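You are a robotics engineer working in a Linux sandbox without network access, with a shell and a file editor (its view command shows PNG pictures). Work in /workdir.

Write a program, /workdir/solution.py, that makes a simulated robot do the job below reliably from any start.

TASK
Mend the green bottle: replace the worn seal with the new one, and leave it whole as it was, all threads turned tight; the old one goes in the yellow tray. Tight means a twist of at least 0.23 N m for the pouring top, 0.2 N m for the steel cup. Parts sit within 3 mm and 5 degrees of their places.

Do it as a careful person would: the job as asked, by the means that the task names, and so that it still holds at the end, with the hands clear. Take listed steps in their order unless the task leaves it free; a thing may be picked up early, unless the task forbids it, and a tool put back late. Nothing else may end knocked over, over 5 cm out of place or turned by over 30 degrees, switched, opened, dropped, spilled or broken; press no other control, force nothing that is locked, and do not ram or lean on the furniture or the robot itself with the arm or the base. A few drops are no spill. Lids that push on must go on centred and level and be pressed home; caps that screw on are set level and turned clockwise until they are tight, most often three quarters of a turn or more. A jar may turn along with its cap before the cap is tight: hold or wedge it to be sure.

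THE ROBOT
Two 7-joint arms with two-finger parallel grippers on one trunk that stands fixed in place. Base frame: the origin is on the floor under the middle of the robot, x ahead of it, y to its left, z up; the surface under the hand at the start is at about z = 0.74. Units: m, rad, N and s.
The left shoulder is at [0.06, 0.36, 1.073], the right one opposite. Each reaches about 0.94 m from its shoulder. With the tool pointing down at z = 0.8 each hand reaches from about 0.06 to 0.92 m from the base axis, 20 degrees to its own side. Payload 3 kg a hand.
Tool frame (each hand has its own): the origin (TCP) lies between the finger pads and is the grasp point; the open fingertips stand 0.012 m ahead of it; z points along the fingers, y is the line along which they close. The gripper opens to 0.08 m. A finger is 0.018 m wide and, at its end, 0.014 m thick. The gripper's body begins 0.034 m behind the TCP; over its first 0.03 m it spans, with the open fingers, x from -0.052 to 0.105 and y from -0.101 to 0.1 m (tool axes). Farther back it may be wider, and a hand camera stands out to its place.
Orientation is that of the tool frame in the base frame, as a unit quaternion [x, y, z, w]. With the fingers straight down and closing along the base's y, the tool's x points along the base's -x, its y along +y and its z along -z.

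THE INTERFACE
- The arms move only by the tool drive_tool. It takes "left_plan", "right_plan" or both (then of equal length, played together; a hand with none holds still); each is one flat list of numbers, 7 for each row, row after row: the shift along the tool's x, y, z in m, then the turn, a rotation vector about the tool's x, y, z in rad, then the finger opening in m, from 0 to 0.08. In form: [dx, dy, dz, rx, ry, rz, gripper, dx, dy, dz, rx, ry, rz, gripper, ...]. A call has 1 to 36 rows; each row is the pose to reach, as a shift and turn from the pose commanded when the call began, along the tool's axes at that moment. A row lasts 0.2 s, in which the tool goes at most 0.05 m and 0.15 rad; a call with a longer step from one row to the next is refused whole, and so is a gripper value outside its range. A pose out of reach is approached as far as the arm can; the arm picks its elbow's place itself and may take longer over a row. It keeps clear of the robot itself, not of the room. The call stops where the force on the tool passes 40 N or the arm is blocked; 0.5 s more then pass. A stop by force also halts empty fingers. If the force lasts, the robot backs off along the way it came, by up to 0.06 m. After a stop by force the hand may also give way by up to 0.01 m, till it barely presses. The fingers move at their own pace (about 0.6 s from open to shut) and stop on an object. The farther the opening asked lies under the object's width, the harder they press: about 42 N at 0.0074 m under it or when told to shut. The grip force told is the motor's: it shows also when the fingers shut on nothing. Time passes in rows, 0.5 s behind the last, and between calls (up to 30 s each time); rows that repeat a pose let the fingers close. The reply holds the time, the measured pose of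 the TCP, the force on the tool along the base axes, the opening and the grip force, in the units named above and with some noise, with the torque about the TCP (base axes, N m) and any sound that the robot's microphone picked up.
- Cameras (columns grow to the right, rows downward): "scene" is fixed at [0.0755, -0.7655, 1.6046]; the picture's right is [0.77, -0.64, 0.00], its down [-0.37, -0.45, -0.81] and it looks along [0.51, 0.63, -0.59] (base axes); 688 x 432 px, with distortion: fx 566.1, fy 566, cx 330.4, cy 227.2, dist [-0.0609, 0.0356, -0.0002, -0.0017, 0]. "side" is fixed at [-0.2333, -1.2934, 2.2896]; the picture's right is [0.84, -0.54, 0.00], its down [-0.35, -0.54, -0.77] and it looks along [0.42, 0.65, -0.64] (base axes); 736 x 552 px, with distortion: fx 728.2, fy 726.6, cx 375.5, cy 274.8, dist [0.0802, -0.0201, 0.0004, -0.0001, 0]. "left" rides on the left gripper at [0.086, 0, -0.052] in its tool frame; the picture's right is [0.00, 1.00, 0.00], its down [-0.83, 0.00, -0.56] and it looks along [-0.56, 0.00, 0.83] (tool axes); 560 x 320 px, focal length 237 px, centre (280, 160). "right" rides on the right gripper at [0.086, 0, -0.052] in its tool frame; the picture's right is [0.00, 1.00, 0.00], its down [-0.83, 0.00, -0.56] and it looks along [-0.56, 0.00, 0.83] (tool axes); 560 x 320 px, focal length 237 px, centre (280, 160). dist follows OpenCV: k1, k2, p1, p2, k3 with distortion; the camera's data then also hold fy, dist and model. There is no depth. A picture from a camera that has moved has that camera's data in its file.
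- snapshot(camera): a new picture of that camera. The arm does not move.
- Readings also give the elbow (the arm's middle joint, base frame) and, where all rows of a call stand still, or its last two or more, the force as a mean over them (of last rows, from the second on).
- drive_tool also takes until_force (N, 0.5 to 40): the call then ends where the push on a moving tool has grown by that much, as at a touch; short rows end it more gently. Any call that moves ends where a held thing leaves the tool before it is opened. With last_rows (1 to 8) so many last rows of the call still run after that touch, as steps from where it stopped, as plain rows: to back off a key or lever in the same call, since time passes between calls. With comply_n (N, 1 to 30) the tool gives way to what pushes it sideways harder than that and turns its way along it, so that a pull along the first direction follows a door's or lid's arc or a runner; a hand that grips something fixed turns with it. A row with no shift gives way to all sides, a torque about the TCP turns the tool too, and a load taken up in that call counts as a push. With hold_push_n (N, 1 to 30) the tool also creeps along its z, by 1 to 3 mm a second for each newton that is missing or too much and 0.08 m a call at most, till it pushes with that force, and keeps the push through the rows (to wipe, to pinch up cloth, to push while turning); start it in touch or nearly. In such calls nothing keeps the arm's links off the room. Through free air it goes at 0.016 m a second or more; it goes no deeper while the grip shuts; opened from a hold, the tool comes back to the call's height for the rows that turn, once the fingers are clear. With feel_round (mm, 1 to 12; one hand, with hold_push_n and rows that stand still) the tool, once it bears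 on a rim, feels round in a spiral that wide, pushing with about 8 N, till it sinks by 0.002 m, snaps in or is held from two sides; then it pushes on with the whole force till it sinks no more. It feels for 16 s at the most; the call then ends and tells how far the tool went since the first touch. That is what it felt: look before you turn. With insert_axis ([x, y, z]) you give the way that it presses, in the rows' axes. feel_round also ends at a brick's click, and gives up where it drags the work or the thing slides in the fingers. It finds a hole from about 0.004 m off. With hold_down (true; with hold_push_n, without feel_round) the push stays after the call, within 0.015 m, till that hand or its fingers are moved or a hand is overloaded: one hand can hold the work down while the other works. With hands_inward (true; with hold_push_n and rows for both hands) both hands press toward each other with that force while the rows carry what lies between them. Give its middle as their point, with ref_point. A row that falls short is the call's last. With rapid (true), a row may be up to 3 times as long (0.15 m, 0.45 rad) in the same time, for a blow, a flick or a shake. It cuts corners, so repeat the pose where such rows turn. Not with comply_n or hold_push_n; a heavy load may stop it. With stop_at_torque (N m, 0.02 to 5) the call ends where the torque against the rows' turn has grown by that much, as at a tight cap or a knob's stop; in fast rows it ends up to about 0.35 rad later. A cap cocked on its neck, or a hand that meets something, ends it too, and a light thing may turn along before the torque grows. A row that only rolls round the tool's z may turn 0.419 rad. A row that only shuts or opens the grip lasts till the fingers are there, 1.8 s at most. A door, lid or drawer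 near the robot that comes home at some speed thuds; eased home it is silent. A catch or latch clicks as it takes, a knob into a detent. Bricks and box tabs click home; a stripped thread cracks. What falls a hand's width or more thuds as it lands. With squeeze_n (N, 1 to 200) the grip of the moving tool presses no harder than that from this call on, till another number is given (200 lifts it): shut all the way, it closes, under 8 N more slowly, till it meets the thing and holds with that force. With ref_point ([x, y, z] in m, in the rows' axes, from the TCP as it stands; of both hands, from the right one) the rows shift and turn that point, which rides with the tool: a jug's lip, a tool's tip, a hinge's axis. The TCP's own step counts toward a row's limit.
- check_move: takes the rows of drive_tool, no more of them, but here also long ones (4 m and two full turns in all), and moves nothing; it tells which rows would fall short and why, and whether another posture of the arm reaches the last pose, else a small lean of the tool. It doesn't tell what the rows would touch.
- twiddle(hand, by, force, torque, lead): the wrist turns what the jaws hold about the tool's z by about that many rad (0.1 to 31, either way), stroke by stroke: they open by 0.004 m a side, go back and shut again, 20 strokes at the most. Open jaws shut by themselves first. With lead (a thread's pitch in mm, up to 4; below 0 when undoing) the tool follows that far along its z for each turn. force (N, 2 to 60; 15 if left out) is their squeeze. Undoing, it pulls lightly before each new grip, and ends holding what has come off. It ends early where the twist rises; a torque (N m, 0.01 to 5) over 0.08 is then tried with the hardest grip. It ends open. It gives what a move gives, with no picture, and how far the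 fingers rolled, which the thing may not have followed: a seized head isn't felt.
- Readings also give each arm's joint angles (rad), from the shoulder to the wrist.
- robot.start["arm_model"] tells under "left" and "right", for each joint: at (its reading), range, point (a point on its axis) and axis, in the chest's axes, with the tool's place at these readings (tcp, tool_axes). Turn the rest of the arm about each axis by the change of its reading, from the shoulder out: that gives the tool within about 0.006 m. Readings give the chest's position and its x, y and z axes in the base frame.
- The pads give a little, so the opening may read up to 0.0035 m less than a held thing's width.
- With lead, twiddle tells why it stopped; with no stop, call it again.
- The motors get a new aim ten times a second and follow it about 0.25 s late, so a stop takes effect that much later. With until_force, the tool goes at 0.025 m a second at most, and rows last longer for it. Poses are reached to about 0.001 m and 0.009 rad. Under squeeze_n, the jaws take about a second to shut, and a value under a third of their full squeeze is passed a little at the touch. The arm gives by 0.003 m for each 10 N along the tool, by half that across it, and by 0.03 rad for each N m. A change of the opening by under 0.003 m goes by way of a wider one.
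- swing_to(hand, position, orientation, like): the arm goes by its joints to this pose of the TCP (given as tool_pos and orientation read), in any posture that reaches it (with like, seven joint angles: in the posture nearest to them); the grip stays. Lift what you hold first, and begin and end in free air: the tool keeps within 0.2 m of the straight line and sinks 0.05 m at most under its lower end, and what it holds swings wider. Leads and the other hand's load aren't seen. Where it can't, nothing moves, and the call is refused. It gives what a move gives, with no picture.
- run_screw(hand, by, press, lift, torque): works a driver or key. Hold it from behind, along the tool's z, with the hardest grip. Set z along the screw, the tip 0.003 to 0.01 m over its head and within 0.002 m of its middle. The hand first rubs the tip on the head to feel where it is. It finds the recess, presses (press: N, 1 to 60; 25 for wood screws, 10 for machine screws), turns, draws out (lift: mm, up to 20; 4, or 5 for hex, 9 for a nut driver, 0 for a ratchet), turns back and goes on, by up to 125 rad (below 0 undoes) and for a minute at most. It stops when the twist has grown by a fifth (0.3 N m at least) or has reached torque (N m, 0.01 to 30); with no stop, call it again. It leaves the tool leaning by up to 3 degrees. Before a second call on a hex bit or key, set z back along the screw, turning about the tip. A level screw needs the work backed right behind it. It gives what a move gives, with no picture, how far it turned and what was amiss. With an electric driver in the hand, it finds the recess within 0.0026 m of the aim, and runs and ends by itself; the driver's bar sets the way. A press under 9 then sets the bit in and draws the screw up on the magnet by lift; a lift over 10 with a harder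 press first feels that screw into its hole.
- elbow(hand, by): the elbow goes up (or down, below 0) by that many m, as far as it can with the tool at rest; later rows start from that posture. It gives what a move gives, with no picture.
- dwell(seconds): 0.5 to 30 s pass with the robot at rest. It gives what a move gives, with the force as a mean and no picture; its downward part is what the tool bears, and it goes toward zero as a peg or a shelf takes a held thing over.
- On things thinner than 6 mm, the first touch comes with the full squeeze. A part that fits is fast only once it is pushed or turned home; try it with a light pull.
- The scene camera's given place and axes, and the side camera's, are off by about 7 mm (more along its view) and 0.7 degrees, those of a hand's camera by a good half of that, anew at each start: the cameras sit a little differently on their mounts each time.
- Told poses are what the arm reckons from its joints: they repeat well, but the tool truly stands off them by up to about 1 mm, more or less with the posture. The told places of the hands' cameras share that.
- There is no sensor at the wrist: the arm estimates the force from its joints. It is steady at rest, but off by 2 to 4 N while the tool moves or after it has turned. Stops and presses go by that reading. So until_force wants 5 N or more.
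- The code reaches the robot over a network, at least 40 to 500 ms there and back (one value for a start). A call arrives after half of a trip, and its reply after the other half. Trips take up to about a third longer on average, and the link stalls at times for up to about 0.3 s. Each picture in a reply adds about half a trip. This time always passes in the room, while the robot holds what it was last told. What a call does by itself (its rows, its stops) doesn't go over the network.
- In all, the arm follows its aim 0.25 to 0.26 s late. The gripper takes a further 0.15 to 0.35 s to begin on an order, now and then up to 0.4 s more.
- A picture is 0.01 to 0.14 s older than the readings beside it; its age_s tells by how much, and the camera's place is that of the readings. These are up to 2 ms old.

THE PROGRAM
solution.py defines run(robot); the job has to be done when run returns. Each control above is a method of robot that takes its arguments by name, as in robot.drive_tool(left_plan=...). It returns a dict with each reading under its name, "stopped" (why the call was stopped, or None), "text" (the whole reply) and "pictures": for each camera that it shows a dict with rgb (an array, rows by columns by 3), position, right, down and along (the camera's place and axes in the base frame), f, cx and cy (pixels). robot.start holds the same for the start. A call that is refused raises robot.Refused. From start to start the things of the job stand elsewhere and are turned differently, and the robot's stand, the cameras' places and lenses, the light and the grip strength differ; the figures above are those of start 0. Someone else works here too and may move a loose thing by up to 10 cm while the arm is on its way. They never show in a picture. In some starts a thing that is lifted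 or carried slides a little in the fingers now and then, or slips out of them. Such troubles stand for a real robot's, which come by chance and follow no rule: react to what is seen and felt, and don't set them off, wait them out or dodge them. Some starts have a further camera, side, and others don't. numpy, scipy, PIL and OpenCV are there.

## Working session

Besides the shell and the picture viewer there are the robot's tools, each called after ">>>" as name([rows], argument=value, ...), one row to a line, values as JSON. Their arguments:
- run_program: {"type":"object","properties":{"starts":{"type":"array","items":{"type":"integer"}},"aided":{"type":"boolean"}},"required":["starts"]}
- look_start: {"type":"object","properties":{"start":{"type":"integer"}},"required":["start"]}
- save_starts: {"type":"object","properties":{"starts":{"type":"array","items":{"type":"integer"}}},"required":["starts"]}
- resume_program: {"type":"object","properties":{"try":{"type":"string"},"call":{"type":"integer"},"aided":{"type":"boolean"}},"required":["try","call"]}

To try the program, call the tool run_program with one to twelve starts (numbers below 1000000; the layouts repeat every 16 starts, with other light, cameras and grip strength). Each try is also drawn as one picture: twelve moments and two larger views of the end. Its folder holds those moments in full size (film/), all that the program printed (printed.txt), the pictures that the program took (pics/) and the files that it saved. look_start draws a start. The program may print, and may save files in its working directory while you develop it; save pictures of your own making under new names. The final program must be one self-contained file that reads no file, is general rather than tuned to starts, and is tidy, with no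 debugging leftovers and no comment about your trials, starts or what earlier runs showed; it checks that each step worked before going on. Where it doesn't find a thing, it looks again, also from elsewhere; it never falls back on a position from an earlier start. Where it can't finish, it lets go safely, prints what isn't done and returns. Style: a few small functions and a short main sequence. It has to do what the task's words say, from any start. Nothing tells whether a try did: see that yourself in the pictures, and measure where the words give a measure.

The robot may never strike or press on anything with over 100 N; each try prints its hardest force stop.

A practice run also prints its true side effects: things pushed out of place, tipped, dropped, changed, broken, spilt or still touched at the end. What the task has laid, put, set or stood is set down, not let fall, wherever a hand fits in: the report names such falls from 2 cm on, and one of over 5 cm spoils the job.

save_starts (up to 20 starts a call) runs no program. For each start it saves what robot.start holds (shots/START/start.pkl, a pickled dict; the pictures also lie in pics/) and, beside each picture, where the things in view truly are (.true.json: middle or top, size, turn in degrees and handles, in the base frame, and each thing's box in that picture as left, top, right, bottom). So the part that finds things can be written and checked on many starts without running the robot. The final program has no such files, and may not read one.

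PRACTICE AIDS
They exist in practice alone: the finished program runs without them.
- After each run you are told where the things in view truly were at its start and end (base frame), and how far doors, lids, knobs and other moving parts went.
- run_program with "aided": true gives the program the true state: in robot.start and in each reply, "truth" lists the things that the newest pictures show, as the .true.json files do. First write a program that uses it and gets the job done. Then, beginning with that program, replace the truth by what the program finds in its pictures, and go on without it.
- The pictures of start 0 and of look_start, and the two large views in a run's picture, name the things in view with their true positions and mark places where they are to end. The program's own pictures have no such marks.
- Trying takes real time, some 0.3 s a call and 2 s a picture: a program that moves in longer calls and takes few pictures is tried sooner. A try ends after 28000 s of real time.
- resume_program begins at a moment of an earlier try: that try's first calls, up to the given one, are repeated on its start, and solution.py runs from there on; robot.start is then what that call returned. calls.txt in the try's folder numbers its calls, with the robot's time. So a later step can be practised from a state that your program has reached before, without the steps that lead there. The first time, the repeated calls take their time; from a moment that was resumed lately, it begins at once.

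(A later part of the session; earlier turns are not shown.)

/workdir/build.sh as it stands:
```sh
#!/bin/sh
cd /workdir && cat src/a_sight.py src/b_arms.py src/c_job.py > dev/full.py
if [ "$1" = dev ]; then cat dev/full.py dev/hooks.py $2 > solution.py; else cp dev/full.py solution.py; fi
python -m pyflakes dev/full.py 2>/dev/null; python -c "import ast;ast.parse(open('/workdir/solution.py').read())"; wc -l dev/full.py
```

```bash
cd /workdir && cat src/c_job.py
```

```text
# ---------------------------------------------------------------- the bench

THREAD, RISE = 2 * math.tau, 0.006      # a cap's whole thread: its angle and its height
STROKE, NIP = math.radians(110), math.radians(4)
FIRM, GIVE = 0.45, 0.03                 # the twist aimed at, N m; an arm's give, rad for each N m
SQUEEZE = 25
LEAST_GAP = 0.002
LOOKOUTS = ((0.38, 0.2), (0.28, 0.22), (0.38, 0.32), (0.38, 0.1))      # where rows of views begin: ahead, aside
HOLD_LEAN = math.radians(-85)
TIP_FROM, TIP_TO = math.radians(26), math.radians(-58)      # the leans between which a tumbled cap is turned
SIDE_AIM = aim_at((0.45, -0.3, TABLE + 0.27), math.radians(245), HOLD_LEAN)
SIDE_POSTURE = (-0.25, 0.15, 0.1, 2.6, 1.8, 1.35, 0.38)


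class Bench:
    """The two hands and what is known of the things on the table."""

    def __init__(self, robot):
        readings = dict(robot.start)
        self.worker, self.holder = Hand(robot, readings, "left", 1), Hand(robot, readings, "right", -1)
        self.upright_posture = self.holder.read("joint angles").tolist()
        self.loose = {BOTTLE: None, NEW_SEAL: None}             # poses; None till a thing is found
        self.fitted = {WORN_SEAL: 0, TOP: THREAD, CUP: THREAD}  # on the bottle, and how far screwed on
        self.tray = self.room = self.clutter = self.home = None
        self.decoys = []                                        # places where a thing only seemed to be
        self.blocked = []                                       # aims that the hand didn't get to
        self.mishaps = 0

    def known(self, but=None):
        return {shape: pose for shape, pose in self.loose.items() if pose is not None and shape is not but}

    def forget(self, shape):
        self.decoys, self.loose[shape] = self.decoys[-2:] + [self.loose[shape]], None

    def lose(self, thing):
        """Note that a thing is missing. If it may have fallen on the open bottle, it is felt for there first."""
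        self.loose[thing] = None
        if thing is not BOTTLE and CUP not in self.fitted:
            del self.loose[thing]
            self.fitted[thing] = 0

    def obstacles(self, hand, but, near):
        """Balls on all that the hand has to keep clear of round this place."""
        other = self.holder if hand is self.worker else self.worker
        rim = np.linspace(self.tray, np.roll(self.tray, 1, axis=0), 20) - 0.003 * UP
        found = [balls(self.clutter, 0.003), balls(rim, 0.003), other.bulk(other.aim(), OPEN)]
        found = np.vstack(found + [bulk_of(shape, pose) for shape, pose in self.known(but).items()])
        return found[np.linalg.norm(found[:, :2] - near[:2], axis=1) < 0.45]

    def outermost(self):
        """The cap that is on the outside of the bottle, or its neck."""
        return next((cap for cap in (CUP, TOP) if cap in self.fitted), NECK)

    def work_yaw(self):
        """The worker's yaw at the bottle, with its camera on the side away from the holder."""
        return self.holder.aim()[5] - math.tau


def bulk_of(shape, pose):
    wall = [height * UP + (shape.radius - 0.004) * heading(angle)
            for height in np.arange(shape.height - 0.004, 0, -0.01) for angle in np.arange(0, math.tau, 0.35)]
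    return balls(pose[:3] + Rotation.from_rotvec([-pose[4], pose[3], 0]).apply(wall), 0.004)


def survey(bench, both=True):
    """Look over the table for the tray and all things that are missing; with both hands, map it too."""
    lookout = LOOKOUTS[bench.mishaps // 3 % len(LOOKOUTS)]
    if both:
        withdraw_holder(bench)
    views = bench.worker.look_round(*lookout) + (bench.holder.look_round(*lookout) if both else [])
    for shape in [shape for shape, pose in bench.loose.items() if pose is None]:
        xs, ys = np.arange(lookout[0] - 0.08, 1.0, 0.005), np.arange(-0.65, 0.65, 0.005)
        taken = [*bench.known().values(), *bench.decoys]
        spots = [spot(shape, views, xs, ys, lie, taken) for lie in lies_of(shape, bench.mishaps > 0)]
        pose, score = max(spots, key=lambda found: found[1])
        bench.loose[shape] = pose if score > max(shape.sure, 0.45) - 0.15 * both else None
    tray = find_tray(views)
    bench.tray = bench.tray if tray is None else tray
    if bench.tray is None or bench.loose[BOTTLE] is None:
        raise Mishap("the tray or the bottle isn't seen")
    if both and (bench.clutter is None or len(bench.known()) == len(bench.loose)):
        bench.room, clutter = map_table(views)
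        things = [(middle_of(*thing), 0.06 if tumbled(*thing) else 0.045) for thing in bench.known().items()]
        for place, radius in things + [(bench.tray.mean(axis=0), 0.09)]:
            clutter = clutter[np.linalg.norm(clutter[:, :2] - place[:2], axis=1) > radius]
        bench.clutter = clutter


def find(bench, shape):
    """The pose of a loose thing; a missing one is looked for with the free hand first, then with both."""
    for both in (bench.holder.load is not BOTTLE, True):
        if bench.loose[shape] is None:
            survey(bench, both)
    if bench.loose[shape] is None:
        bench.decoys = []
        bench.lose(shape)
        raise Mishap(f"the {shape.name} isn't seen")
    return bench.loose[shape]


def recheck(bench, hand, shape, any_way_up=False):
    """A close look at a loose thing; a mishap if it doesn't lie where and how it was thought to."""
    view, before, fits = hand.look(), bench.loose[shape], []
    middle = middle_of(shape, before)
    for lie in lies_of(shape, True) if any_way_up else [before[2:]]:
        reach = 0.12 if math.hypot(*lie[1:]) < 0.25 else 0.02 + shape.height / 2
        span = np.arange(-reach, reach, 0.003)
        guess, _ = spot(shape, [view], middle[0] + span, middle[1] + span, lie, bench.known(shape).values())
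        fits.append(measure(shape, view, guess, 0, 0) if shape is BOTTLE else measure(shape, view, guess))
    pose, fit = max(fits, key=lambda found: found[1])
    if fit < shape.sure:
        bench.forget(shape)
        raise Mishap(f"the {shape.name} isn't where it was")
    if pose[2] < TABLE + 0.003:
        pose[2:] = TABLE, 0, 0
    bench.loose[shape] = pose
    shift, turn = apart(middle_of(shape, pose), middle), np.cross(axis_of(pose), axis_of(before))
    if shift > 0.012:
        raise Mishap(f"the {shape.name} lies {shift:.3f} m from where it was")
    if any_way_up and (abs(tilt(pose) - tilt(before)) > 45 or np.linalg.norm(turn) > 0.25):
        raise Mishap(f"the {shape.name} lies another way up")
    return pose


# ---------------------------------------------------------------- holding the bottle

def side_aim(bottle, azimuth):
    return aim_at(at(bottle, TABLE + BOTTLE.grip) - 0.002 * heading(azimuth), azimuth + math.pi, HOLD_LEAN)


def choose_azimuth(bench, bottle):
    """The direction from which the holder gets at the bottle best."""
    holder, obstacles, options = bench.holder, bench.obstacles(bench.holder, BOTTLE, bottle), []
    for change in np.radians(np.arange(-24, 25, 6)):
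        azimuth = holder.bearing(bottle) + math.radians(38) + change
        path = [shifted(side_aim(bottle, azimuth), -back * heading(azimuth)) for back in np.arange(0, 0.12, 0.022)]
        gap = holder.clearance(path, OPEN, obstacles)
        if gap > LEAST_GAP:
            options.append((0.01 / gap + 2 * abs(change) + 0.2 * bench.mishaps * RANDOM.random(), azimuth))
    if not options:
        raise Mishap("there is no room to take hold of the bottle")
    return min(options)[1]


def hold_bottle(bench):
    """Grip the bottle from the side, and bring it within the worker's reach."""
    holder = bench.holder
    if holder.load is BOTTLE:
        return
    bench.worker.park()
    azimuth = choose_azimuth(bench, find(bench, BOTTLE))
    if holder.aim()[3] > -1:
        holder.travel(aim_at(SIDE_AIM))
        holder.swing(SIDE_AIM, SIDE_POSTURE)
    holder.open()
    holder.travel(shifted(side_aim(bench.loose[BOTTLE], azimuth), -0.11 * heading(azimuth)))
    for back in (0.06, 0):
        bottle = recheck(bench, holder, BOTTLE)
        holder.go(shifted(side_aim(bottle, azimuth), -back * heading(azimuth)), step=0.012)
    if not holder.grip(BOTTLE, 200):
        raise Mishap("the bottle isn't in the hand")
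    holder.load = BOTTLE
    bench.home = bottle if bench.home is None else bench.home
    make_room(bench)


def slide_bottle(bench, place):
    holder, shift = bench.holder, at(place - bench.loose[BOTTLE][:len(place)], 0)
    if np.linalg.norm(shift) > 0.003:
        start, bench.loose[BOTTLE] = holder.aim(), upright(place, TABLE)
        holder.go(shifted(start, 0.002 * UP), shifted(start, shift + 0.002 * UP), shifted(start, shift), step=0.008)


def slide_is_clear(bench, shift):
    holder, bottle = bench.holder, bench.loose[BOTTLE]
    obstacles, shares = bench.obstacles(holder, BOTTLE, bottle), (0.33, 0.67, 1)
    swept = np.vstack([bulk_of(BOTTLE, upright(bottle[:3] + share * shift, TABLE)) for share in shares])
    path = [shifted(holder.aim(), share * shift) for share in shares]
    return min(gap_between(swept, obstacles), holder.clearance(path, OPEN, obstacles)) > LEAST_GAP


def make_room(bench, crowded=None):
    """Slide the held bottle as little as will do: into the worker's reach, and away from a crowded part."""
    bottle, span = bench.loose[BOTTLE], np.linspace(-0.14, 0.14, 29)
    for shift in sorted(grid(span, span, [0]).reshape(-1, 3), key=lambda shift: np.linalg.norm(shift) + 0.6 * shift[0]):
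        place = bottle[:3] + shift
        suits = apart(place, bench.worker.shoulder) < 0.765 and (crowded is None or apart(place, crowded) > 0.15)
        if suits and (np.linalg.norm(shift) < 0.001 or slide_is_clear(bench, shift)):
            return slide_bottle(bench, place)
    raise Mishap("there is no room to move the bottle")


def release_bottle(bench):
    """Open the holder if it is down at the bottle, and take it back and up."""
    holder = bench.holder
    here = holder.aim()
    if here[3] < -1 and here[2] < TRAVEL_HEIGHT - 0.01:
        bottle, ahead = bench.loose[BOTTLE], heading(here[5] - math.pi)
        back = 0 if bottle is None else np.clip(0.07 - (bottle[:3] - here[:3]) @ ahead, 0, 0.08)
        holder.open()
        holder.go(shifted(here, -back * ahead), step=0.015)
        holder.go(raised(holder.aim()))


def withdraw_holder(bench):
    """Take the holder out of the way, with its fingers pointing down."""
    release_bottle(bench)
    if bench.holder.aim()[3] < -1:
        bench.holder.travel(SIDE_AIM)
        bench.holder.swing(aim_at(SIDE_AIM), bench.upright_posture)
    bench.holder.park()


# ---------------------------------------------------------------- picking and putting

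def opening_for(part):
    return 2 * part.radius + 0.012


def lean_against(pose, yaw, lean):
    """How far fingers of this yaw and lean are off the axis of a part."""
    return lean + pose[3:] @ heading(yaw)[:2]


def grip_aim(part, pose, yaw, lean):
    """The aim that has the tips of the pads round a part, clear of what it lies on."""
    if tumbled(part, pose):
        return backed(aim_at(middle_of(part, pose), yaw, lean), 0.006)
    off = math.sin(lean_against(pose, yaw, lean))
    depth = (part.grip + 0.003 + 0.004 * abs(off)) * axis_of(pose) - 0.01 * UP
    tips = aim_at(pose[:3] + depth, yaw, lean)
    return shifted(tips, -turn_of(tips).apply([0.009 * off, 0, 0.007]))


def yaw_cost(part, pose, yaw):
    """How ill a yaw suits a tilted part: the pads should meet it squarely, with its top toward the camera."""
    if tumbled(part, pose):
        along, across = axis_of(pose) @ heading(yaw), axis_of(pose) @ heading(yaw + math.pi / 2)
        return max(along, 0) if abs(across) < 0.14 else math.inf
    return 2 * np.linalg.norm(pose[3:] + np.linalg.norm(pose[3:]) * heading(yaw)[:2])


def best_grip(bench, hand, part, pose, level=0.0):
    """The cost and aim of the roomiest way to have the hand round a part, leaning as near to level as can be."""
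    obstacles, best = bench.obstacles(hand, part, pose), (math.inf, None)
    level = TIP_FROM if tumbled(part, pose) else level
    for swing in np.radians(np.arange(-100, 191, 15)):
        yaw = hand.bearing(pose) - hand.side * swing
        cost = yaw_cost(part, pose, yaw) + 0.15 * (abs(swing - 0.8) + min(bench.mishaps, 3) * RANDOM.random())
        cost += 2 * sum(apart(aim, pose) < 0.03 and abs(aim[5] - yaw) < 0.4 for aim in bench.blocked)
        for lean in np.radians([0, 10, -10, 18, -18, 24, -24, 30, -30, 38, -38]):
            aim = grip_aim(part, pose, yaw, level + lean)
            if cost + 2.5 * abs(lean) < best[0]:
                gap = hand.clearance([aim, backed(aim, 0.035), backed(aim, 0.07)], opening_for(part), obstacles)
                if gap > LEAST_GAP and cost + 2.5 * abs(lean) + 0.01 / gap < best[0]:
                    best = cost + 2.5 * abs(lean) + 0.01 / gap, aim
    return best


def choose_grip(bench, part):
    """The hand and aim to pick a loose part with; the holder, then the bottle, make way if they must."""
    pose = find(bench, part)
    if bench.holder.load is BOTTLE:
        cost, aim = best_grip(bench, bench.worker, part, pose)
        if cost < 2.5:
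            return bench.worker, aim
    for crowded in (False, True):
        if crowded:
            hold_bottle(bench)
            make_room(bench, pose)
        withdraw_holder(bench)
        bench.worker.park()
        options = [(*best_grip(bench, hand, part, pose), hand) for hand in (bench.worker, bench.holder)]
        cost, aim, hand = min(options, key=lambda option: option[0] - 0.3 * bench.mishaps * option[2].side)
        if cost < 3 or (aim is not None and (crowded or apart(pose, bench.loose[BOTTLE]) > 0.14)):
            return hand, aim
    bench.forget(part)
    raise Mishap(f"there is no room to pick up the {part.name}")


def pick(bench, part):
    """Lift a loose part from the table; returns the hand that has it."""
    hand, aim = choose_grip(bench, part)
    hand.open(opening_for(part))
    hand.travel(backed(aim, 0.07))
    pose = recheck(bench, hand, part, any_way_up=part.tight > 0)
    if not tumbled(part, pose):
        hand.go(backed(grip_aim(part, pose, aim[5], aim[3]), 0.03))
        pose = recheck(bench, hand, part)
    aim = grip_aim(part, pose, aim[5], aim[3])
    hand.go(backed(aim, 0.025), aim, step=0.003, until_force=8)
    if np.linalg.norm((hand.aim() - aim)[:3]) > 0.006:
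        bench.blocked.append(aim)
        raise Mishap(f"the fingers didn't get round the {part.name}")
    if not hand.grip(part, SQUEEZE):
        raise Mishap(f"the {part.name} isn't in the hand")
    del bench.loose[part]
    hand.load, hand.level = part, math.inf if tumbled(part, pose) else lean_against(pose, aim[5], aim[3])
    hand.go(backed(hand.aim(), 0.04), step=0.015)
    return hand


def lower(hand, pose, place, clear):
    """Centre the load, now at this pose, over a place and let it down; returns the aim that would have it there."""
    end = shifted(hand.aim(), place[:3] - pose[:3])
    hand.go(shifted(end, clear * UP), step=0.005)
    hand.go(shifted(end, clear * UP), shifted(end, -0.003 * UP), step=0.002, until_force=7)
    if not hand.holds(hand.load):
        raise Mishap(f"the {hand.load.name} left the fingers")
    return end


def put_down(bench, hand, place, aim):
    part = hand.load
    hand.travel(shifted(aim, 0.03 * UP))
    pose = hand.see_load()
    clear = 0.009 + part.radius * math.sin(math.radians(tilt(pose)))
    end = lower(hand, pose, place, clear)
    if hand.aim()[2] > end[2] + clear + 0.003:
        raise Mishap(f"the {part.name} didn't reach the table")
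    hand.open(opening_for(part))
    bench.loose[part] = place
    hand.go(backed(hand.aim(), 0.07), step=0.02)
    recheck(bench, hand, part)


def free_places(bench, hand):
    """Places for a part at the worker's side of the bottle, the handiest first."""
    bottle = bench.loose[BOTTLE]
    wish = (0.44, max(bottle[1] + 0.17, 0.12))
    shunned = [(bottle, 0.17), (bench.tray.mean(axis=0), 0.15)] + [(pose, 0.11) for pose in bench.known().values()]
    for place in sorted(bench.room, key=lambda place: apart(place, wish)):
        free = place[0] > 0.39 and place[1] > bottle[1] + 0.08 and all(apart(place, p) > r for p, r in shunned)
        if free and all(each.reaches(aim_at(at(place, TABLE))) for each in (hand, bench.worker)):
            yield upright(place, TABLE)
    raise Mishap(f"there is no room to put down the {hand.load.name}")


def tip_up(bench, hand):
    """Set down a tumbled cap; the worker leans far over to do so, which turns it a quarter toward upright."""
    cap, yaw = hand.load, -hand.side * math.pi / 2
    leans = (TIP_TO if hand is bench.worker else hand.aim()[3], TIP_FROM)
    for place in free_places(bench, hand):
        aims = [backed(aim_at(at(place, TABLE + 0.03), yaw, lean), back) for lean in leans for back in (0.006, 0.07)]
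        if hand.clearance(aims, opening_for(cap), bench.obstacles(hand, cap, place)) > 0.015:
            break
    hand.travel(aims[-1])
    hand.go(shifted(aims[0], 0.02 * UP))
    hand.go(shifted(aims[0], -0.018 * UP), step=0.002, until_force=7)
    hand.open(opening_for(cap))
    bench.loose[cap] = place
    hand.go(backed(hand.aim(), 0.07), step=0.02)
    hand.go(backed(grip_aim(cap, place, yaw, 0), 0.08))
    recheck(bench, hand, cap, any_way_up=True)


def put_aside(bench, hand):
    if hand.level == math.inf:
        return tip_up(bench, hand)
    level = np.clip(hand.level, -0.66, 0.42)
    for place in free_places(bench, hand):
        _, aim = best_grip(bench, hand, hand.load, place, level)
        if aim is not None and abs(aim[3] - level) < 0.01 + 0.05 * bench.mishaps:
            return put_down(bench, hand, place, aim)


# ---------------------------------------------------------------- working on the bottle

def sight_bottle(bench):
    """Look down on the held bottle and note its axis; tells whether what should be outermost sits in place."""
    worker, shape, axis = bench.worker, bench.outermost(), bench.loose[BOTTLE]
    guess = upright(axis, TABLE + shape.seat)
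    worker.open()
    worker.travel(aim_at(at(axis, guess[2] + shape.height + 0.045), bench.work_yaw()))
    pose, fit = measure(shape, worker.look(), guess, 0 if shape is NECK else 0.002, 0)
    if fit < shape.sure or apart(pose, axis) > 0.012:
        return False
    if apart(pose, axis) > 0.005 + 0.001 * bench.mishaps:
        release_bottle(bench)
        raise Mishap("the bottle has shifted in the hand")
    bench.loose[BOTTLE] = upright(pose, TABLE)
    return abs(pose[2] - guess[2]) < 0.003


def regrip(bench, part, yaw, squeeze):
    """Grip a part on the bottle anew at this yaw; if it isn't there, it counts as missing."""
    worker = bench.worker
    height = TABLE + part.seat + part.grip
    if part.tight:
        height += RISE * np.clip(1 - bench.fitted[part] / THREAD, 0, 1)
    if worker.opening == 0:
        worker.open(opening_for(part))
    above = at(bench.loose[BOTTLE], max(worker.aim()[2], height))
    worker.go(aim_at(above, worker.aim()[5]), aim_at(above, yaw), turn=0.39)
    if above[2] > height + 0.003:
        worker.open(OPEN if abs(yaw - bench.work_yaw()) < 0.3 else opening_for(part))
        worker.go(aim_at(at(above, height), yaw), step=0.005, until_force=12)
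    if not worker.grip(part, squeeze):
        del bench.fitted[part]
        bench.loose[part] = None
        raise Mishap(f"the {part.name} isn't on the bottle")


def screw(bench, cap, angle, **options):
    """Turn the gripped cap clockwise by the angle, following its thread; tells whether it was stopped."""
    start = bench.worker.aim()
    stopped = bench.worker.go(start - angle * np.array([0, 0, RISE / THREAD, 0, 0, 1]), **options)
    bench.fitted[cap] += start[5] - bench.worker.aim()[5]
    return stopped


def take_off(bench, part):
    """Unscrew a part as far as need be and lift it off; a light pull tells whether it is free."""
    hold_bottle(bench)
    sight_bottle(bench)
    worker, yaw = bench.worker, bench.work_yaw()
    for stroke in range(14 if part.tight else 3):
        if part.tight and (stroke or bench.fitted[part] > 0):
            regrip(bench, part, yaw - STROKE / 2, 200)
            screw(bench, part, -STROKE, turn=0.39)
        else:
            regrip(bench, part, yaw, SQUEEZE)
        lifted, pull = shifted(worker.aim(), 0.04 * UP), 12 if part.tight else 28
        if bench.fitted[part] <= 0 and not worker.go(lifted, step=0.003, until_force=pull):
            worker.load = part
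            del bench.fitted[part]
            return worker
    raise Mishap(f"the {part.name} doesn't come off")


def seat(bench, part):
    """Carry the part in the worker's hand to the bottle and let it down on its seat, or on its thread."""
    worker, below = bench.worker, bench.outermost()
    rim = TABLE + below.seat + below.height
    place = at(bench.loose[BOTTLE], TABLE + part.seat + (RISE if part.tight else 0))
    worker.travel(aim_at(at(place, rim + 0.018 + part.grip), bench.work_yaw() + (STROKE / 2 if part.tight else 0)))
    pose = worker.see_load()
    if tilt(pose) > 3.5:
        raise Mishap(f"the {part.name} hangs askew in the fingers")
    end = lower(worker, pose, place, rim + 0.005 - place[2])
    if worker.aim()[2] > end[2] + 0.0025:
        worker.go(worker.aim(), worker.aim(), hold_push_n=8, feel_round=3)
    if abs(worker.aim()[2] - end[2]) > 0.0035 or not worker.holds(part):
        raise Mishap(f"the {part.name} doesn't go down on its seat")
    worker.load, bench.fitted[part] = None, 0


def nip(bench, cap):
    """Turn the gripped cap in short steps till it is firm, and let go. The holder's give tells the twist."""
    slack = loaded = bench.holder.aim()[5]
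    for _ in range(round(STROKE / NIP)):
        screw(bench, cap, NIP)
        loaded = min(loaded, bench.holder.aim()[5])
        if slack - loaded > FIRM * GIVE:
            break
    bench.worker.open(opening_for(cap))
    return (bench.holder.aim()[5] - loaded) / GIVE


def tighten(bench, cap):
    """Screw a seated cap down till it is well over tight; returns the twist that it bore."""
    squeeze, stiff = 22, False
    for stroke in range(12):
        if stiff or bench.fitted[cap] + STROKE > THREAD - 0.4:
            twist = nip(bench, cap)
            if twist > 1.4 * cap.tight:
                return twist
            squeeze, stiff = squeeze + 4, False
        else:
            stiff = screw(bench, cap, STROKE, turn=0.39 if stroke else 0.13, stop_at_torque=0.6)
        regrip(bench, cap, bench.work_yaw() + STROKE / 2, squeeze)
    raise Mishap(f"the {cap.name} doesn't get tight")


# ---------------------------------------------------------------- the steps

def take(bench, part):
    return take_off(bench, part) if part in bench.fitted else pick(bench, part)


def take_level(bench, part):
    if take(bench, part) is not bench.worker or abs(bench.worker.level) > 0.15:
        raise Mishap(f"the {part.name} has to be laid ready first")


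def lay_aside(bench, part):
    put_aside(bench, take(bench, part))


def tray_aim(bench, part):
    """The middle of the tray's floor and the worker's aim for it; the holder makes way if it must."""
    place = upright(bench.tray.mean(axis=0), TABLE + TRAY_FLOOR)
    cost, aim = best_grip(bench, bench.worker, part, place)
    if cost > 4:
        withdraw_holder(bench)
        cost, aim = best_grip(bench, bench.worker, part, place)
    if aim is None:
        raise Mishap("there is no room for the hand at the tray")
    return place, aim


def in_tray(bench, part):
    pose = find(bench, part)
    return apart(pose, bench.tray.mean(axis=0)) < 0.042 and tilt(pose) < 10


def discard(bench, part):
    if part in bench.loose and in_tray(bench, part):
        bench.worker.travel(raised(aim_at(bench.loose[part])))
        recheck(bench, bench.worker, part)
        if in_tray(bench, part):
            return
    take_level(bench, part)
    _, aim = tray_aim(bench, part)
    bench.worker.travel(raised(aim))
    tray = find_tray([bench.worker.look()])
    if tray is None:
        put_aside(bench, bench.worker)
        survey(bench)
        raise Mishap("the tray wasn't seen from above")
    bench.tray = tray
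    put_down(bench, bench.worker, *tray_aim(bench, part))
    if not in_tray(bench, part):
        raise Mishap(f"the {part.name} isn't in the tray")


def put_on(bench, part):
    if part in bench.fitted:
        lay_aside(bench, part)
    find(bench, part)
    hold_bottle(bench)
    if not sight_bottle(bench):
        raise Mishap(f"the {bench.outermost().name} isn't seen in its place")
    take_level(bench, part)
    if bench.holder.load is None:
        raise Mishap("the bottle has to be held again")
    seat(bench, part)
    if part.tight:
        print(f"The {part.name} bears a twist of {tighten(bench, part):.2f} N m.")
    if not sight_bottle(bench):
        raise Mishap(f"the {part.name} isn't seen in its place")


def stand_clear(bench):
    """Bring the bottle back to where it stood and take the hands away."""
    bench.worker.park()
    if bench.holder.load is BOTTLE and slide_is_clear(bench, at(bench.home - bench.loose[BOTTLE], 0)):
        slide_bottle(bench, bench.home)
    release_bottle(bench)


def free_hands(bench):
    """After a mishap: set down what is still held, and note what has gone from the fingers."""
    if bench.holder.load is None or not bench.holder.holds(BOTTLE):
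        release_bottle(bench)
    for hand in (bench.worker, bench.holder):
        part = hand.load
        if part is not BOTTLE and part and hand.holds(part):
            hand.go(raised(hand.aim()), step=0.01)
            put_aside(bench, hand)
        elif part is not BOTTLE:
            if part:
                bench.lose(part)
            hand.open(max(hand.opening, min(hand.read("grip_width") + 0.012, OPEN)))
            hand.go(raised(hand.aim()), step=0.02)


def persist(bench, step, *parts):
    """Do a step, starting it afresh after each mishap; tells whether it got done."""
    for bench.mishaps in range(20):
        try:
            if bench.mishaps:
                free_hands(bench)
            step(bench, *parts)
            return True
        except Mishap as mishap:
            print(f"Trying again: {mishap}.")
    return False


STEPS = (
    ("find the things", survey),
    ("lay the new seal ready", lay_aside, NEW_SEAL),
    ("take off the steel cup", lay_aside, CUP),
    ("take off the pouring top", lay_aside, TOP),
    ("put the worn seal in the tray", discard, WORN_SEAL),
    ("fit the new seal", put_on, NEW_SEAL),
    ("screw on the pouring top", put_on, TOP),
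    ("screw on the steel cup", put_on, CUP),
)


def run(robot):
    bench = Bench(robot)
    for number, (_, *step) in enumerate(STEPS):
        if not persist(bench, *step):
            print("Not done:", "; ".join(name for name, *_ in STEPS[number:]))
            persist(bench, free_hands)
            break
    else:
        print("The bottle is mended.")
    persist(bench, stand_clear)
```

```bash
cd /workdir && ./build.sh && mkdir -p dev/src_030 && cp src/*.py dev/src_030/ && grep -c truth solution.py; cat dev/ev.sh; cat dev/lg.sh; ls runs | tail -8
```

```text
1094 dev/full.py
0
#!/bin/sh
# unusual events
for d in "$@"; do echo "== $d"; (cat $d/log.txt 2>/dev/null || cat $d/printed.txt) | grep "DROP\|Trying\|leant\|left the tool\|since the first touch\|Not done\|bears\|thud\|sound\|crack\|Traceback\|Error" | sed 's/  */ /g' | cut -c1-170 | uniq; done
#!/bin/sh
# condensed log
(cat $1/log.txt 2>/dev/null || cat $1/printed.txt) | grep -v "hardest press" | sed -e "s/the commanded pose.*']/']/; s/the commanded pose.*\"\]/]/; s/stopped in row/row/; s/the force on the tool changed by as much as was asked/FORCE/; s/the torque grew by the amount asked/TORQUE/; s/  */ /g" | cut -c1-190
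027_start102
028_start102
029_start100
029_start103
029_start105
029_start107
029_start109
029_start110
```

>>> run_program(starts=[120,121,122,123,124,125,126,127,128,129,130,131])

```text
start 120: the program ran to its end; ended at 530 s after 323 calls; force stops 0; side effects: none; picture: runs/030_start120/film.png
truly, at the start (base frame, m): vacuum bottle middle [0.77, 0.065, 0.808], turned -51.0 degrees; new seal middle [0.788, -0.198, 0.751], turned -151.0 degrees; steel cup middle [0.77, 0.065, 0.881], turned -51.0 degrees; scrap tray top [0.771, 0.193, 0.744], turned -90.0 degrees; seal card middle [0.751, -0.2, 0.743], turned -111.0 degrees; yellow tray middle [0.771, 0.193, 0.751], turned -90.0 degrees
truly, at the end (base frame, m): vacuum bottle middle [0.77, 0.064, 0.808], turned -55.0 degrees; new seal middle [0.77, 0.063, 0.86], turned -146.0 degrees; steel cup middle [0.77, 0.064, 0.881], turned 0.0 degrees; worn seal middle [0.769, 0.195, 0.749], turned 23.0 degrees; scrap tray top [0.771, 0.193, 0.744], turned -90.0 degrees; leaflet middle [0.968, -0.083, 0.873], turned -96.0 degrees; yellow tray middle [0.771, 0.193, 0.751], turned -90.0 degrees; seal card middle [0.751, -0.2, 0.743], turned -111.0 degrees
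The pouring top bears a twist of 0.51 N m.
The steel cup bears a twist of 0.54 N m.
The bottle is mended.

start 121: the program ran to its end; ended at 480 s after 320 calls; force stops 0; side effects: none; picture: runs/030_start121/film.png
truly, at the start (base frame, m): vacuum bottle middle [0.613, -0.037, 0.808], turned -108.0 degrees; new seal middle [0.829, -0.087, 0.745], turned -86.0 degrees; steel cup middle [0.613, -0.037, 0.881], turned -108.0 degrees; scrap tray top [0.779, 0.209, 0.744], turned -121.0 degrees; yellow tray middle [0.779, 0.209, 0.751], turned -121.0 degrees; seal card middle [0.736, -0.151, 0.743], turned -90.0 degrees
truly, at the end (base frame, m): vacuum bottle middle [0.61, -0.037, 0.808], turned -103.0 degrees; new seal middle [0.611, -0.037, 0.86], turned 39.0 degrees; steel cup middle [0.61, -0.037, 0.881], turned -55.0 degrees; worn seal middle [0.779, 0.209, 0.749], turned -57.0 degrees; scrap tray top [0.779, 0.209, 0.744], turned -121.0 degrees; seal card middle [0.736, -0.151, 0.743], turned -90.0 degrees; yellow tray middle [0.779, 0.209, 0.751], turned -121.0 degrees; leaflet middle [0.984, 0.02, 0.873], turned -93.0 degrees
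The pouring top bears a twist of 0.58 N m.
The steel cup bears a twist of 0.62 N m.
The bottle is mended.

start 122: the program ran to its end; ended at 582 s after 320 calls; force stops 0; side effects: none; picture: runs/030_start122/film.png
truly, at the start (base frame, m): vacuum bottle middle [0.591, 0.067, 0.808], turned -123.0 degrees; new seal middle [0.736, 0.017, 0.745], turned -147.0 degrees; steel cup middle [0.591, 0.067, 0.881], turned -123.0 degrees; scrap tray top [0.662, 0.198, 0.744], turned -100.0 degrees; seal card middle [0.696, -0.199, 0.743], turned -90.0 degrees; leaflet middle [0.894, -0.06, 0.873], turned -92.0 degrees; yellow tray middle [0.662, 0.198, 0.751], turned -100.0 degrees; red baby t-shirt middle [0.723, 0.467, 0.76], its own corners (two of the hem, then the upper outer ends) [[0.679, 0.488, 0.741], [0.711, 0.485, 0.742], [0.661, 0.498, 0.743], [0.754, 0.413, 0.741]], the middle of its top edge [0.73, 0.536, 0.742], 28% lying open
truly, at the end (base frame, m): vacuum bottle middle [0.59, 0.069, 0.808], turned -120.0 degrees; new seal middle [0.589, 0.069, 0.86], turned 128.0 degrees; steel cup middle [0.59, 0.069, 0.881], turned -72.0 degrees; worn seal middle [0.661, 0.199, 0.749], turned -61.0 degrees; yellow tray middle [0.662, 0.198, 0.751], turned -100.0 degrees; seal card middle [0.696, -0.199, 0.743], turned -90.0 degrees; leaflet middle [0.894, -0.06, 0.873], turned -92.0 degrees; red baby t-shirt middle [0.723, 0.467, 0.76], its own corners (two of the hem, then the upper outer ends) [[0.679, 0.488, 0.741], [0.711, 0.485, 0.742], [0.661, 0.498, 0.743], [0.754, 0.413, 0.741]], the middle of its top edge [0.73, 0.536, 0.742], 28% lying open
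The pouring top bears a twist of 0.58 N m.
The steel cup bears a twist of 0.60 N m.
The bottle is mended.

start 123: the program ran to its end; ended at 545 s after 323 calls; force stops 0; side effects: none; picture: runs/030_start123/film.png
truly, at the start (base frame, m): vacuum bottle middle [0.644, -0.071, 0.808], turned -95.0 degrees; new seal middle [0.78, -0.002, 0.745], turned -176.0 degrees; steel cup middle [0.644, -0.071, 0.881], turned -95.0 degrees; scrap tray top [0.695, 0.124, 0.744], turned -125.0 degrees; yellow tray middle [0.695, 0.124, 0.751], turned -125.0 degrees; seal card middle [0.699, -0.23, 0.743], turned -92.0 degrees; red baby t-shirt middle [0.773, 0.417, 0.76], its own corners (two of the hem, then the upper outer ends) [[0.729, 0.438, 0.741], [0.761, 0.434, 0.742], [0.711, 0.447, 0.743], [0.804, 0.363, 0.741]], the middle of its top edge [0.781, 0.486, 0.742], 28% lying open
truly, at the end (base frame, m): vacuum bottle middle [0.641, -0.071, 0.808], turned -105.0 degrees; new seal middle [0.641, -0.071, 0.86], turned 151.0 degrees; steel cup middle [0.641, -0.071, 0.881], turned -56.0 degrees; worn seal middle [0.694, 0.125, 0.749], turned -48.0 degrees; scrap tray top [0.695, 0.123, 0.744], turned -125.0 degrees; seal card middle [0.699, -0.23, 0.743], turned -92.0 degrees; yellow tray middle [0.695, 0.123, 0.751], turned -125.0 degrees; leaflet middle [0.923, 0.001, 0.873], turned -90.0 degrees
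The pouring top bears a twist of 0.51 N m.
The steel cup bears a twist of 0.61 N m.
The bottle is mended.

start 124: the program ran to its end; ended at 509 s after 325 calls; force stops 0; side effects: none; picture: runs/030_start124/film.png
truly, at the start (base frame, m): vacuum bottle middle [0.735, 0.091, 0.808], turned -163.0 degrees; new seal middle [0.702, -0.164, 0.751], turned 79.0 degrees; steel cup middle [0.735, 0.091, 0.881], turned -163.0 degrees; scrap tray top [0.766, 0.234, 0.744], turned -89.0 degrees; seal card middle [0.74, -0.174, 0.743], turned -61.0 degrees; yellow tray middle [0.766, 0.234, 0.751], turned -89.0 degrees
truly, at the end (base frame, m): vacuum bottle middle [0.736, 0.091, 0.808], turned -165.0 degrees; new seal middle [0.736, 0.09, 0.86], turned 32.0 degrees; steel cup middle [0.736, 0.091, 0.881], turned -114.0 degrees; worn seal middle [0.766, 0.232, 0.749], turned -86.0 degrees; scrap tray top [0.766, 0.233, 0.744], turned -89.0 degrees; seal card middle [0.739, -0.173, 0.743], turned -61.0 degrees; leaflet middle [0.99, 0.042, 0.873], turned -95.0 degrees; yellow tray middle [0.766, 0.233, 0.751], turned -89.0 degrees
The pouring top bears a twist of 0.51 N m.
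The steel cup bears a twist of 0.70 N m.
The bottle is mended.

start 125: the program ran to its end; ended at 757 s after 404 calls; force stops 0; side effects: none; picture: runs/030_start125/film.png
truly, at the start (base frame, m): vacuum bottle middle [0.706, 0.011, 0.808], turned -30.0 degrees; new seal middle [0.749, -0.117, 0.745], turned 86.0 degrees; steel cup middle [0.706, 0.011, 0.881], turned -30.0 degrees; scrap tray top [0.626, 0.137, 0.744], turned -81.0 degrees; seal card middle [0.632, -0.259, 0.743], turned -95.0 degrees; red baby t-shirt middle [0.723, 0.417, 0.76], its own corners (two of the hem, then the upper outer ends) [[0.679, 0.438, 0.741], [0.711, 0.435, 0.742], [0.661, 0.448, 0.743], [0.754, 0.363, 0.741]], the middle of its top edge [0.73, 0.486, 0.742], 28% lying open; yellow tray middle [0.626, 0.137, 0.751], turned -81.0 degrees; leaflet middle [0.899, -0.149, 0.873], turned -90.0 degrees
truly, at the end (base frame, m): vacuum bottle middle [0.704, 0.011, 0.808], turned -34.0 degrees; new seal middle [0.703, 0.011, 0.86], turned 166.0 degrees; steel cup middle [0.704, 0.011, 0.881], turned 21.0 degrees; worn seal middle [0.624, 0.136, 0.749], turned 54.0 degrees; scrap tray top [0.626, 0.137, 0.744], turned -81.0 degrees; leaflet middle [0.899, -0.149, 0.873], turned -90.0 degrees; yellow tray middle [0.626, 0.137, 0.751], turned -81.0 degrees; seal card middle [0.632, -0.259, 0.743], turned -95.0 degrees; red baby t-shirt middle [0.723, 0.417, 0.76], its own corners (two of the hem, then the upper outer ends) [[0.679, 0.438, 0.741], [0.711, 0.435, 0.742], [0.661, 0.448, 0.743], [0.754, 0.363, 0.741]], the middle of its top edge [0.73, 0.486, 0.742], 28% lying open
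Trying again: the left hand was stopped: stopped in row 8 (left hand): the held thing left the tool; the commanded pose is now the measured one.
Trying again: the pouring top isn't on the bottle.
Trying again: the pouring top has to be laid ready first.
Trying again: the pouring top lies another way up.
Trying again: the pouring top has to be laid ready first.
The pouring top bears a twist of 0.53 N m.
The steel cup bears a twist of 0.55 N m.
The bottle is mended.

start 126: the program ran to its end; ended at 696 s after 418 calls; force stops 0; side effects: none; picture: runs/030_start126/film.png
truly, at the start (base frame, m): vacuum bottle middle [0.751, -0.073, 0.808], turned -109.0 degrees; new seal middle [0.686, -0.234, 0.75], turned -24.0 degrees; steel cup middle [0.751, -0.073, 0.881], turned -109.0 degrees; scrap tray top [0.775, 0.1, 0.744], turned 14.0 degrees; yellow tray middle [0.775, 0.1, 0.751], turned 14.0 degrees; red baby t-shirt middle [0.823, 0.467, 0.76], its own corners (two of the hem, then the upper outer ends) [[0.779, 0.488, 0.741], [0.811, 0.484, 0.742], [0.761, 0.497, 0.743], [0.854, 0.413, 0.741]], the middle of its top edge [0.831, 0.536, 0.742], 28% lying open
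truly, at the end (base frame, m): vacuum bottle middle [0.753, -0.073, 0.808], turned -109.0 degrees; new seal middle [0.753, -0.073, 0.86], turned -63.0 degrees; steel cup middle [0.753, -0.073, 0.881], turned 3.0 degrees; worn seal middle [0.775, 0.1, 0.749], turned -28.0 degrees; scrap tray top [0.775, 0.1, 0.744], turned 14.0 degrees; seal card middle [0.736, -0.229, 0.743], turned -97.0 degrees; yellow tray middle [0.775, 0.1, 0.751], turned 14.0 degrees; leaflet middle [0.99, -0.002, 0.873], turned -91.0 degrees; yellow baby t-shirt middle [0.823, -0.48, 0.763], its own corners (two of the hem, then the upper outer ends) [[0.879, -0.528, 0.775], [0.727, -0.53, 0.742], [0.809, -0.384, 0.741], [0.898, -0.511, 0.767]], the middle of its top edge [0.889, -0.525, 0.742], 25% lying open
Trying again: the right hand was stopped: stopped in row 15 (right hand): the held thing left the tool; the commanded pose is now the measured one.
Trying again: the pouring top lies 0.079 m from where it was.
The pouring top bears a twist of 0.52 N m.
Trying again: the left hand was stopped: stopped in row 3 (left hand): the held thing left the tool; the commanded pose is now the measured one.
Trying again: the steel cup isn't on the bottle.
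Trying again: the steel cup lies another way up.
The steel cup bears a twist of 0.61 N m.
The bottle is mended.

start 127: the program ran to its end; ended at 1137 s after 765 calls; force stops 0; side effects: none; picture: runs/030_start127/film.png
truly, at the start (base frame, m): vacuum bottle middle [0.747, -0.025, 0.808], turned -45.0 degrees; new seal middle [0.767, -0.285, 0.745], turned -96.0 degrees; steel cup middle [0.747, -0.025, 0.881], turned -45.0 degrees; scrap tray top [0.6, -0.041, 0.744], turned -7.0 degrees; red baby t-shirt middle [0.723, 0.417, 0.76], its own corners (two of the hem, then the upper outer ends) [[0.679, 0.438, 0.741], [0.711, 0.435, 0.742], [0.661, 0.448, 0.743], [0.754, 0.363, 0.741]], the middle of its top edge [0.73, 0.486, 0.742], 28% lying open; seal card middle [0.639, -0.275, 0.743], turned -88.0 degrees
truly, at the end (base frame, m): vacuum bottle middle [0.746, -0.025, 0.808], turned -47.0 degrees; new seal middle [0.746, -0.026, 0.86], turned -84.0 degrees; steel cup middle [0.746, -0.025, 0.881], turned 16.0 degrees; worn seal middle [0.602, -0.04, 0.749], turned -25.0 degrees; scrap tray top [0.6, -0.04, 0.744], turned -7.0 degrees; leaflet middle [0.915, -0.024, 0.873], turned -90.0 degrees; yellow tray middle [0.6, -0.04, 0.751], turned -7.0 degrees; seal card middle [0.639, -0.275, 0.743], turned -88.0 degrees
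Trying again: the new seal lies 0.052 m from where it was.
Trying again: the tray wasn't seen from above.
Trying again: the tray wasn't seen from above.
Trying again: the tray wasn't seen from above.
Trying again: the tray wasn't seen from above.
Trying again: the tray wasn't seen from above.
Trying again: the left hand was stopped: stopped in row 7 (left hand): the held thing left the tool; the commanded pose is now the measured one.
Trying again: the worn seal isn't on the bottle.
Trying again: the tray wasn't seen from above.
Trying again: the tray wasn't seen from above.
The pouring top bears a twist of 0.54 N m.
The steel cup bears a twist of 0.40 N m.
The bottle is mended.

start 128: the program ran to its end; ended at 600 s after 322 calls; force stops 0; side effects: none; picture: runs/030_start128/film.png
truly, at the start (base frame, m): vacuum bottle middle [0.599, 0.133, 0.808], turned -84.0 degrees; new seal middle [0.695, -0.121, 0.75], turned -10.0 degrees; steel cup middle [0.599, 0.133, 0.881], turned -84.0 degrees; scrap tray top [0.724, 0.284, 0.744], turned -94.0 degrees; seal card middle [0.643, -0.109, 0.743], turned -79.0 degrees
truly, at the end (base frame, m): vacuum bottle middle [0.596, 0.133, 0.808], turned -88.0 degrees; new seal middle [0.595, 0.134, 0.86], turned -10.0 degrees; steel cup middle [0.596, 0.133, 0.881], turned -36.0 degrees; worn seal middle [0.723, 0.283, 0.749], turned -29.0 degrees; scrap tray top [0.725, 0.284, 0.744], turned -94.0 degrees; seal card middle [0.643, -0.109, 0.743], turned -79.0 degrees; yellow tray middle [0.725, 0.284, 0.751], turned -94.0 degrees; leaflet middle [0.897, -0.024, 0.873], turned -86.0 degrees; red baby t-shirt middle [0.723, 0.567, 0.76], its own corners (two of the hem, then the upper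 outer ends) [[0.679, 0.588, 0.741], [0.711, 0.584, 0.742], [0.661, 0.597, 0.743], [0.754, 0.513, 0.741]], the middle of its top edge [0.731, 0.636, 0.742], 28% lying open
The pouring top bears a twist of 0.41 N m.
The steel cup bears a twist of 0.80 N m.
The bottle is mended.

start 129: the program ran to its end; ended at 1999 s after 898 calls; force stops 0; side effects: none; picture: runs/030_start129/film.png
truly, at the start (base frame, m): vacuum bottle middle [0.563, -0.156, 0.808], turned -46.0 degrees; new seal middle [0.75, -0.247, 0.745], turned -149.0 degrees; steel cup middle [0.563, -0.156, 0.881], turned -46.0 degrees; scrap tray top [0.644, -0.007, 0.744], turned -146.0 degrees; seal card middle [0.635, -0.299, 0.743], turned -83.0 degrees; yellow tray middle [0.644, -0.007, 0.751], turned -146.0 degrees; yellow baby t-shirt middle [0.723, -0.579, 0.763], its own corners (two of the hem, then the upper outer ends) [[0.779, -0.628, 0.775], [0.627, -0.63, 0.742], [0.709, -0.484, 0.741], [0.798, -0.611, 0.767]], the middle of its top edge [0.79, -0.625, 0.742], 25% lying open; red baby t-shirt middle [0.723, 0.367, 0.76], its own corners (two of the hem, then the upper outer ends) [[0.679, 0.388, 0.741], [0.711, 0.385, 0.742], [0.661, 0.398, 0.743], [0.754, 0.313, 0.741]], the middle of its top edge [0.73, 0.436, 0.742], 28% lying open
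truly, at the end (base frame, m): vacuum bottle middle [0.403, -0.155, 0.808], turned -41.0 degrees; new seal middle [0.44, 0.12, 0.745], turned -107.0 degrees; pouring top middle [0.546, 0.12, 0.755], turned -6.0 degrees; steel cup middle [0.44, 0.01, 0.765], turned -22.0 degrees; worn seal middle [0.402, -0.155, 0.86], turned -42.0 degrees; scrap tray top [0.644, -0.007, 0.744], turned -146.0 degrees; yellow baby t-shirt middle [0.723, -0.579, 0.763], its own corners (two of the hem, then the upper outer ends) [[0.779, -0.628, 0.775], [0.627, -0.63, 0.742], [0.709, -0.484, 0.741], [0.798, -0.611, 0.767]], the middle of its top edge [0.79, -0.625, 0.742], 25% lying open; seal card middle [0.635, -0.299, 0.743], turned -83.0 degrees
Trying again: the worn seal isn't on the bottle.
Trying again: there is no room to pick up the worn seal.
Trying again: the worn seal isn't where it was.
Trying again: the worn seal isn't where it was.
Trying again: the worn seal isn't where it was.
Trying again: the worn seal isn't where it was.
Trying again: the worn seal isn't where it was.
Trying again: the worn seal isn't where it was.
Trying again: the worn seal isn't where it was.
Trying again: there is no room to pick up the worn seal.
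Trying again: the worn seal isn't where it was.
Trying again: the worn seal isn't where it was.
Trying again: there is no room to pick up the worn seal.
Trying again: there is no room to pick up the worn seal.
Trying again: the worn seal isn't where it was.
Trying again: the worn seal isn't where it was.
Trying again: the worn seal isn't where it was.
Trying again: the worn seal isn't where it was.
Trying again: the worn seal isn't where it was.
Trying again: the worn seal lies 0.048 m from where it was.
Not done: put the worn seal in the tray; fit the new seal; screw on the pouring top; screw on the steel cup

start 130: the program ran to its end; ended at 501 s after 324 calls; force stops 0; side effects: none; picture: runs/030_start130/film.png
truly, at the start (base frame, m): vacuum bottle middle [0.717, 0.1, 0.808], turned -154.0 degrees; new seal middle [0.841, 0.01, 0.745], turned 128.0 degrees; steel cup middle [0.717, 0.1, 0.881], turned -154.0 degrees; scrap tray top [0.813, 0.246, 0.744], turned -79.0 degrees; seal card middle [0.727, -0.122, 0.743], turned -104.0 degrees
truly, at the end (base frame, m): vacuum bottle middle [0.716, 0.101, 0.808], turned -156.0 degrees; new seal middle [0.716, 0.102, 0.86], turned -6.0 degrees; steel cup middle [0.716, 0.101, 0.881], turned -102.0 degrees; worn seal middle [0.812, 0.246, 0.749], turned -74.0 degrees; scrap tray top [0.813, 0.245, 0.744], turned -79.0 degrees; seal card middle [0.727, -0.122, 0.743], turned -104.0 degrees; yellow tray middle [0.813, 0.245, 0.751], turned -79.0 degrees; leaflet middle [1.007, 0.082, 0.873], turned -90.0 degrees
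The pouring top bears a twist of 0.65 N m.
The steel cup bears a twist of 0.54 N m.
The bottle is mended.

start 131: the program ran to its end; ended at 1702 s after 766 calls; force stops 0; side effects: none; picture: runs/030_start131/film.png
truly, at the start (base frame, m): vacuum bottle middle [0.677, -0.126, 0.808], turned -80.0 degrees; new seal middle [0.695, -0.391, 0.745], turned -71.0 degrees; steel cup middle [0.677, -0.126, 0.881], turned -80.0 degrees; scrap tray top [0.685, 0.09, 0.744], turned -87.0 degrees; seal card middle [0.716, -0.275, 0.743], turned -74.0 degrees; yellow tray middle [0.685, 0.09, 0.751], turned -87.0 degrees; leaflet middle [0.913, -0.017, 0.873], turned -95.0 degrees
truly, at the end (base frame, m): vacuum bottle middle [0.65, -0.112, 0.808], turned -81.0 degrees; new seal middle [0.44, 0.119, 0.745], turned -44.0 degrees; pouring top middle [0.65, -0.112, 0.88], turned -81.0 degrees; steel cup middle [0.787, -0.082, 0.77], turned -5.0 degrees; worn seal middle [0.65, -0.112, 0.86], turned -81.0 degrees; scrap tray top [0.687, 0.094, 0.744], turned -88.0 degrees
Trying again: the right hand was stopped: stopped in row 21 (right hand): the held thing left the tool; the commanded pose is now the measured one.
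Trying again: the left hand was stopped: stopped in row 9 (left hand): the held thing left the tool; the commanded pose is now the measured one.
Trying again: the bottle has shifted in the hand.
Trying again: the steel cup isn't on the bottle.
Trying again: the steel cup isn't where it was.
Trying again: the steel cup isn't where it was.
Trying again: there is no room to pick up the steel cup.
Trying again: the steel cup isn't where it was.
Trying again: the steel cup isn't where it was.
Trying again: the steel cup isn't where it was.
Trying again: the steel cup isn't where it was.
Trying again: the steel cup lies another way up.
Trying again: there is no room to pick up the steel cup.
Trying again: the steel cup isn't where it was.
Trying again: the steel cup isn't where it was.
Trying again: the steel cup isn't where it was.
Trying again: there is no room to pick up the steel cup.
Trying again: the steel cup isn't where it was.
Trying again: the steel cup isn't where it was.
Trying again: the steel cup isn't where it was.
Trying again: the steel cup isn't where it was.
Not done: take off the steel cup; take off the pouring top; put the worn seal in the tray; fit the new seal; screw on the pouring top; screw on the steel cup
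```

```bash
cd /workdir && ls runs/030_start129 runs/030_start129/pics | head -80; sed -n 1,5p runs/030_start129/calls.txt; cat runs/030_start129/printed.txt | head -8
```

```text
runs/030_start129:
calls.txt
film
film.png
pics
printed.txt
solution.py

runs/030_start129/pics:
000_left.json
000_left.png
000_right.json
000_right.png
000_scene.json
000_scene.png
000_side.json
000_side.png
006_left.json
006_left.png
009_left.json
009_left.png
013_left.json
013_left.png
020_right.json
020_right.png
023_right.json
023_right.png
027_right.json
027_right.png
037_right.json
037_right.png
040_right.json
040_right.png
048_right.json
048_right.png
055_right.json
055_right.png
065_right.json
065_right.png
068_right.json
068_right.png
076_left.json
076_left.png
117_left.json
117_left.png
124_left.json
124_left.png
128_left.json
128_left.png
166_left.json
166_left.png
173_left.json
173_left.png
178_left.json
178_left.png
189_left.json
189_left.png
192_left.json
192_left.png
195_left.json
195_left.png
207_left.json
207_left.png
211_left.json
211_left.png
214_left.json
214_left.png
219_right.json
219_right.png
223_right.json
223_right.png
226_right.json
226_right.png
237_right.json
237_right.png
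240_right.json
240_right.png
260_left.json
260_left.png
263_left.json
1 2.1 s drive_tool
2 3.1 s drive_tool
3 5.5 s drive_tool
4 6.8 s dwell
5 7.0 s snapshot
Trying again: the worn seal isn't on the bottle.
Trying again: there is no room to pick up the worn seal.
Trying again: the worn seal isn't where it was.
Trying again: the worn seal isn't where it was.
Trying again: the worn seal isn't where it was.
Trying again: the worn seal isn't where it was.
Trying again: the worn seal isn't where it was.
Trying again: the worn seal isn't where it was.
```

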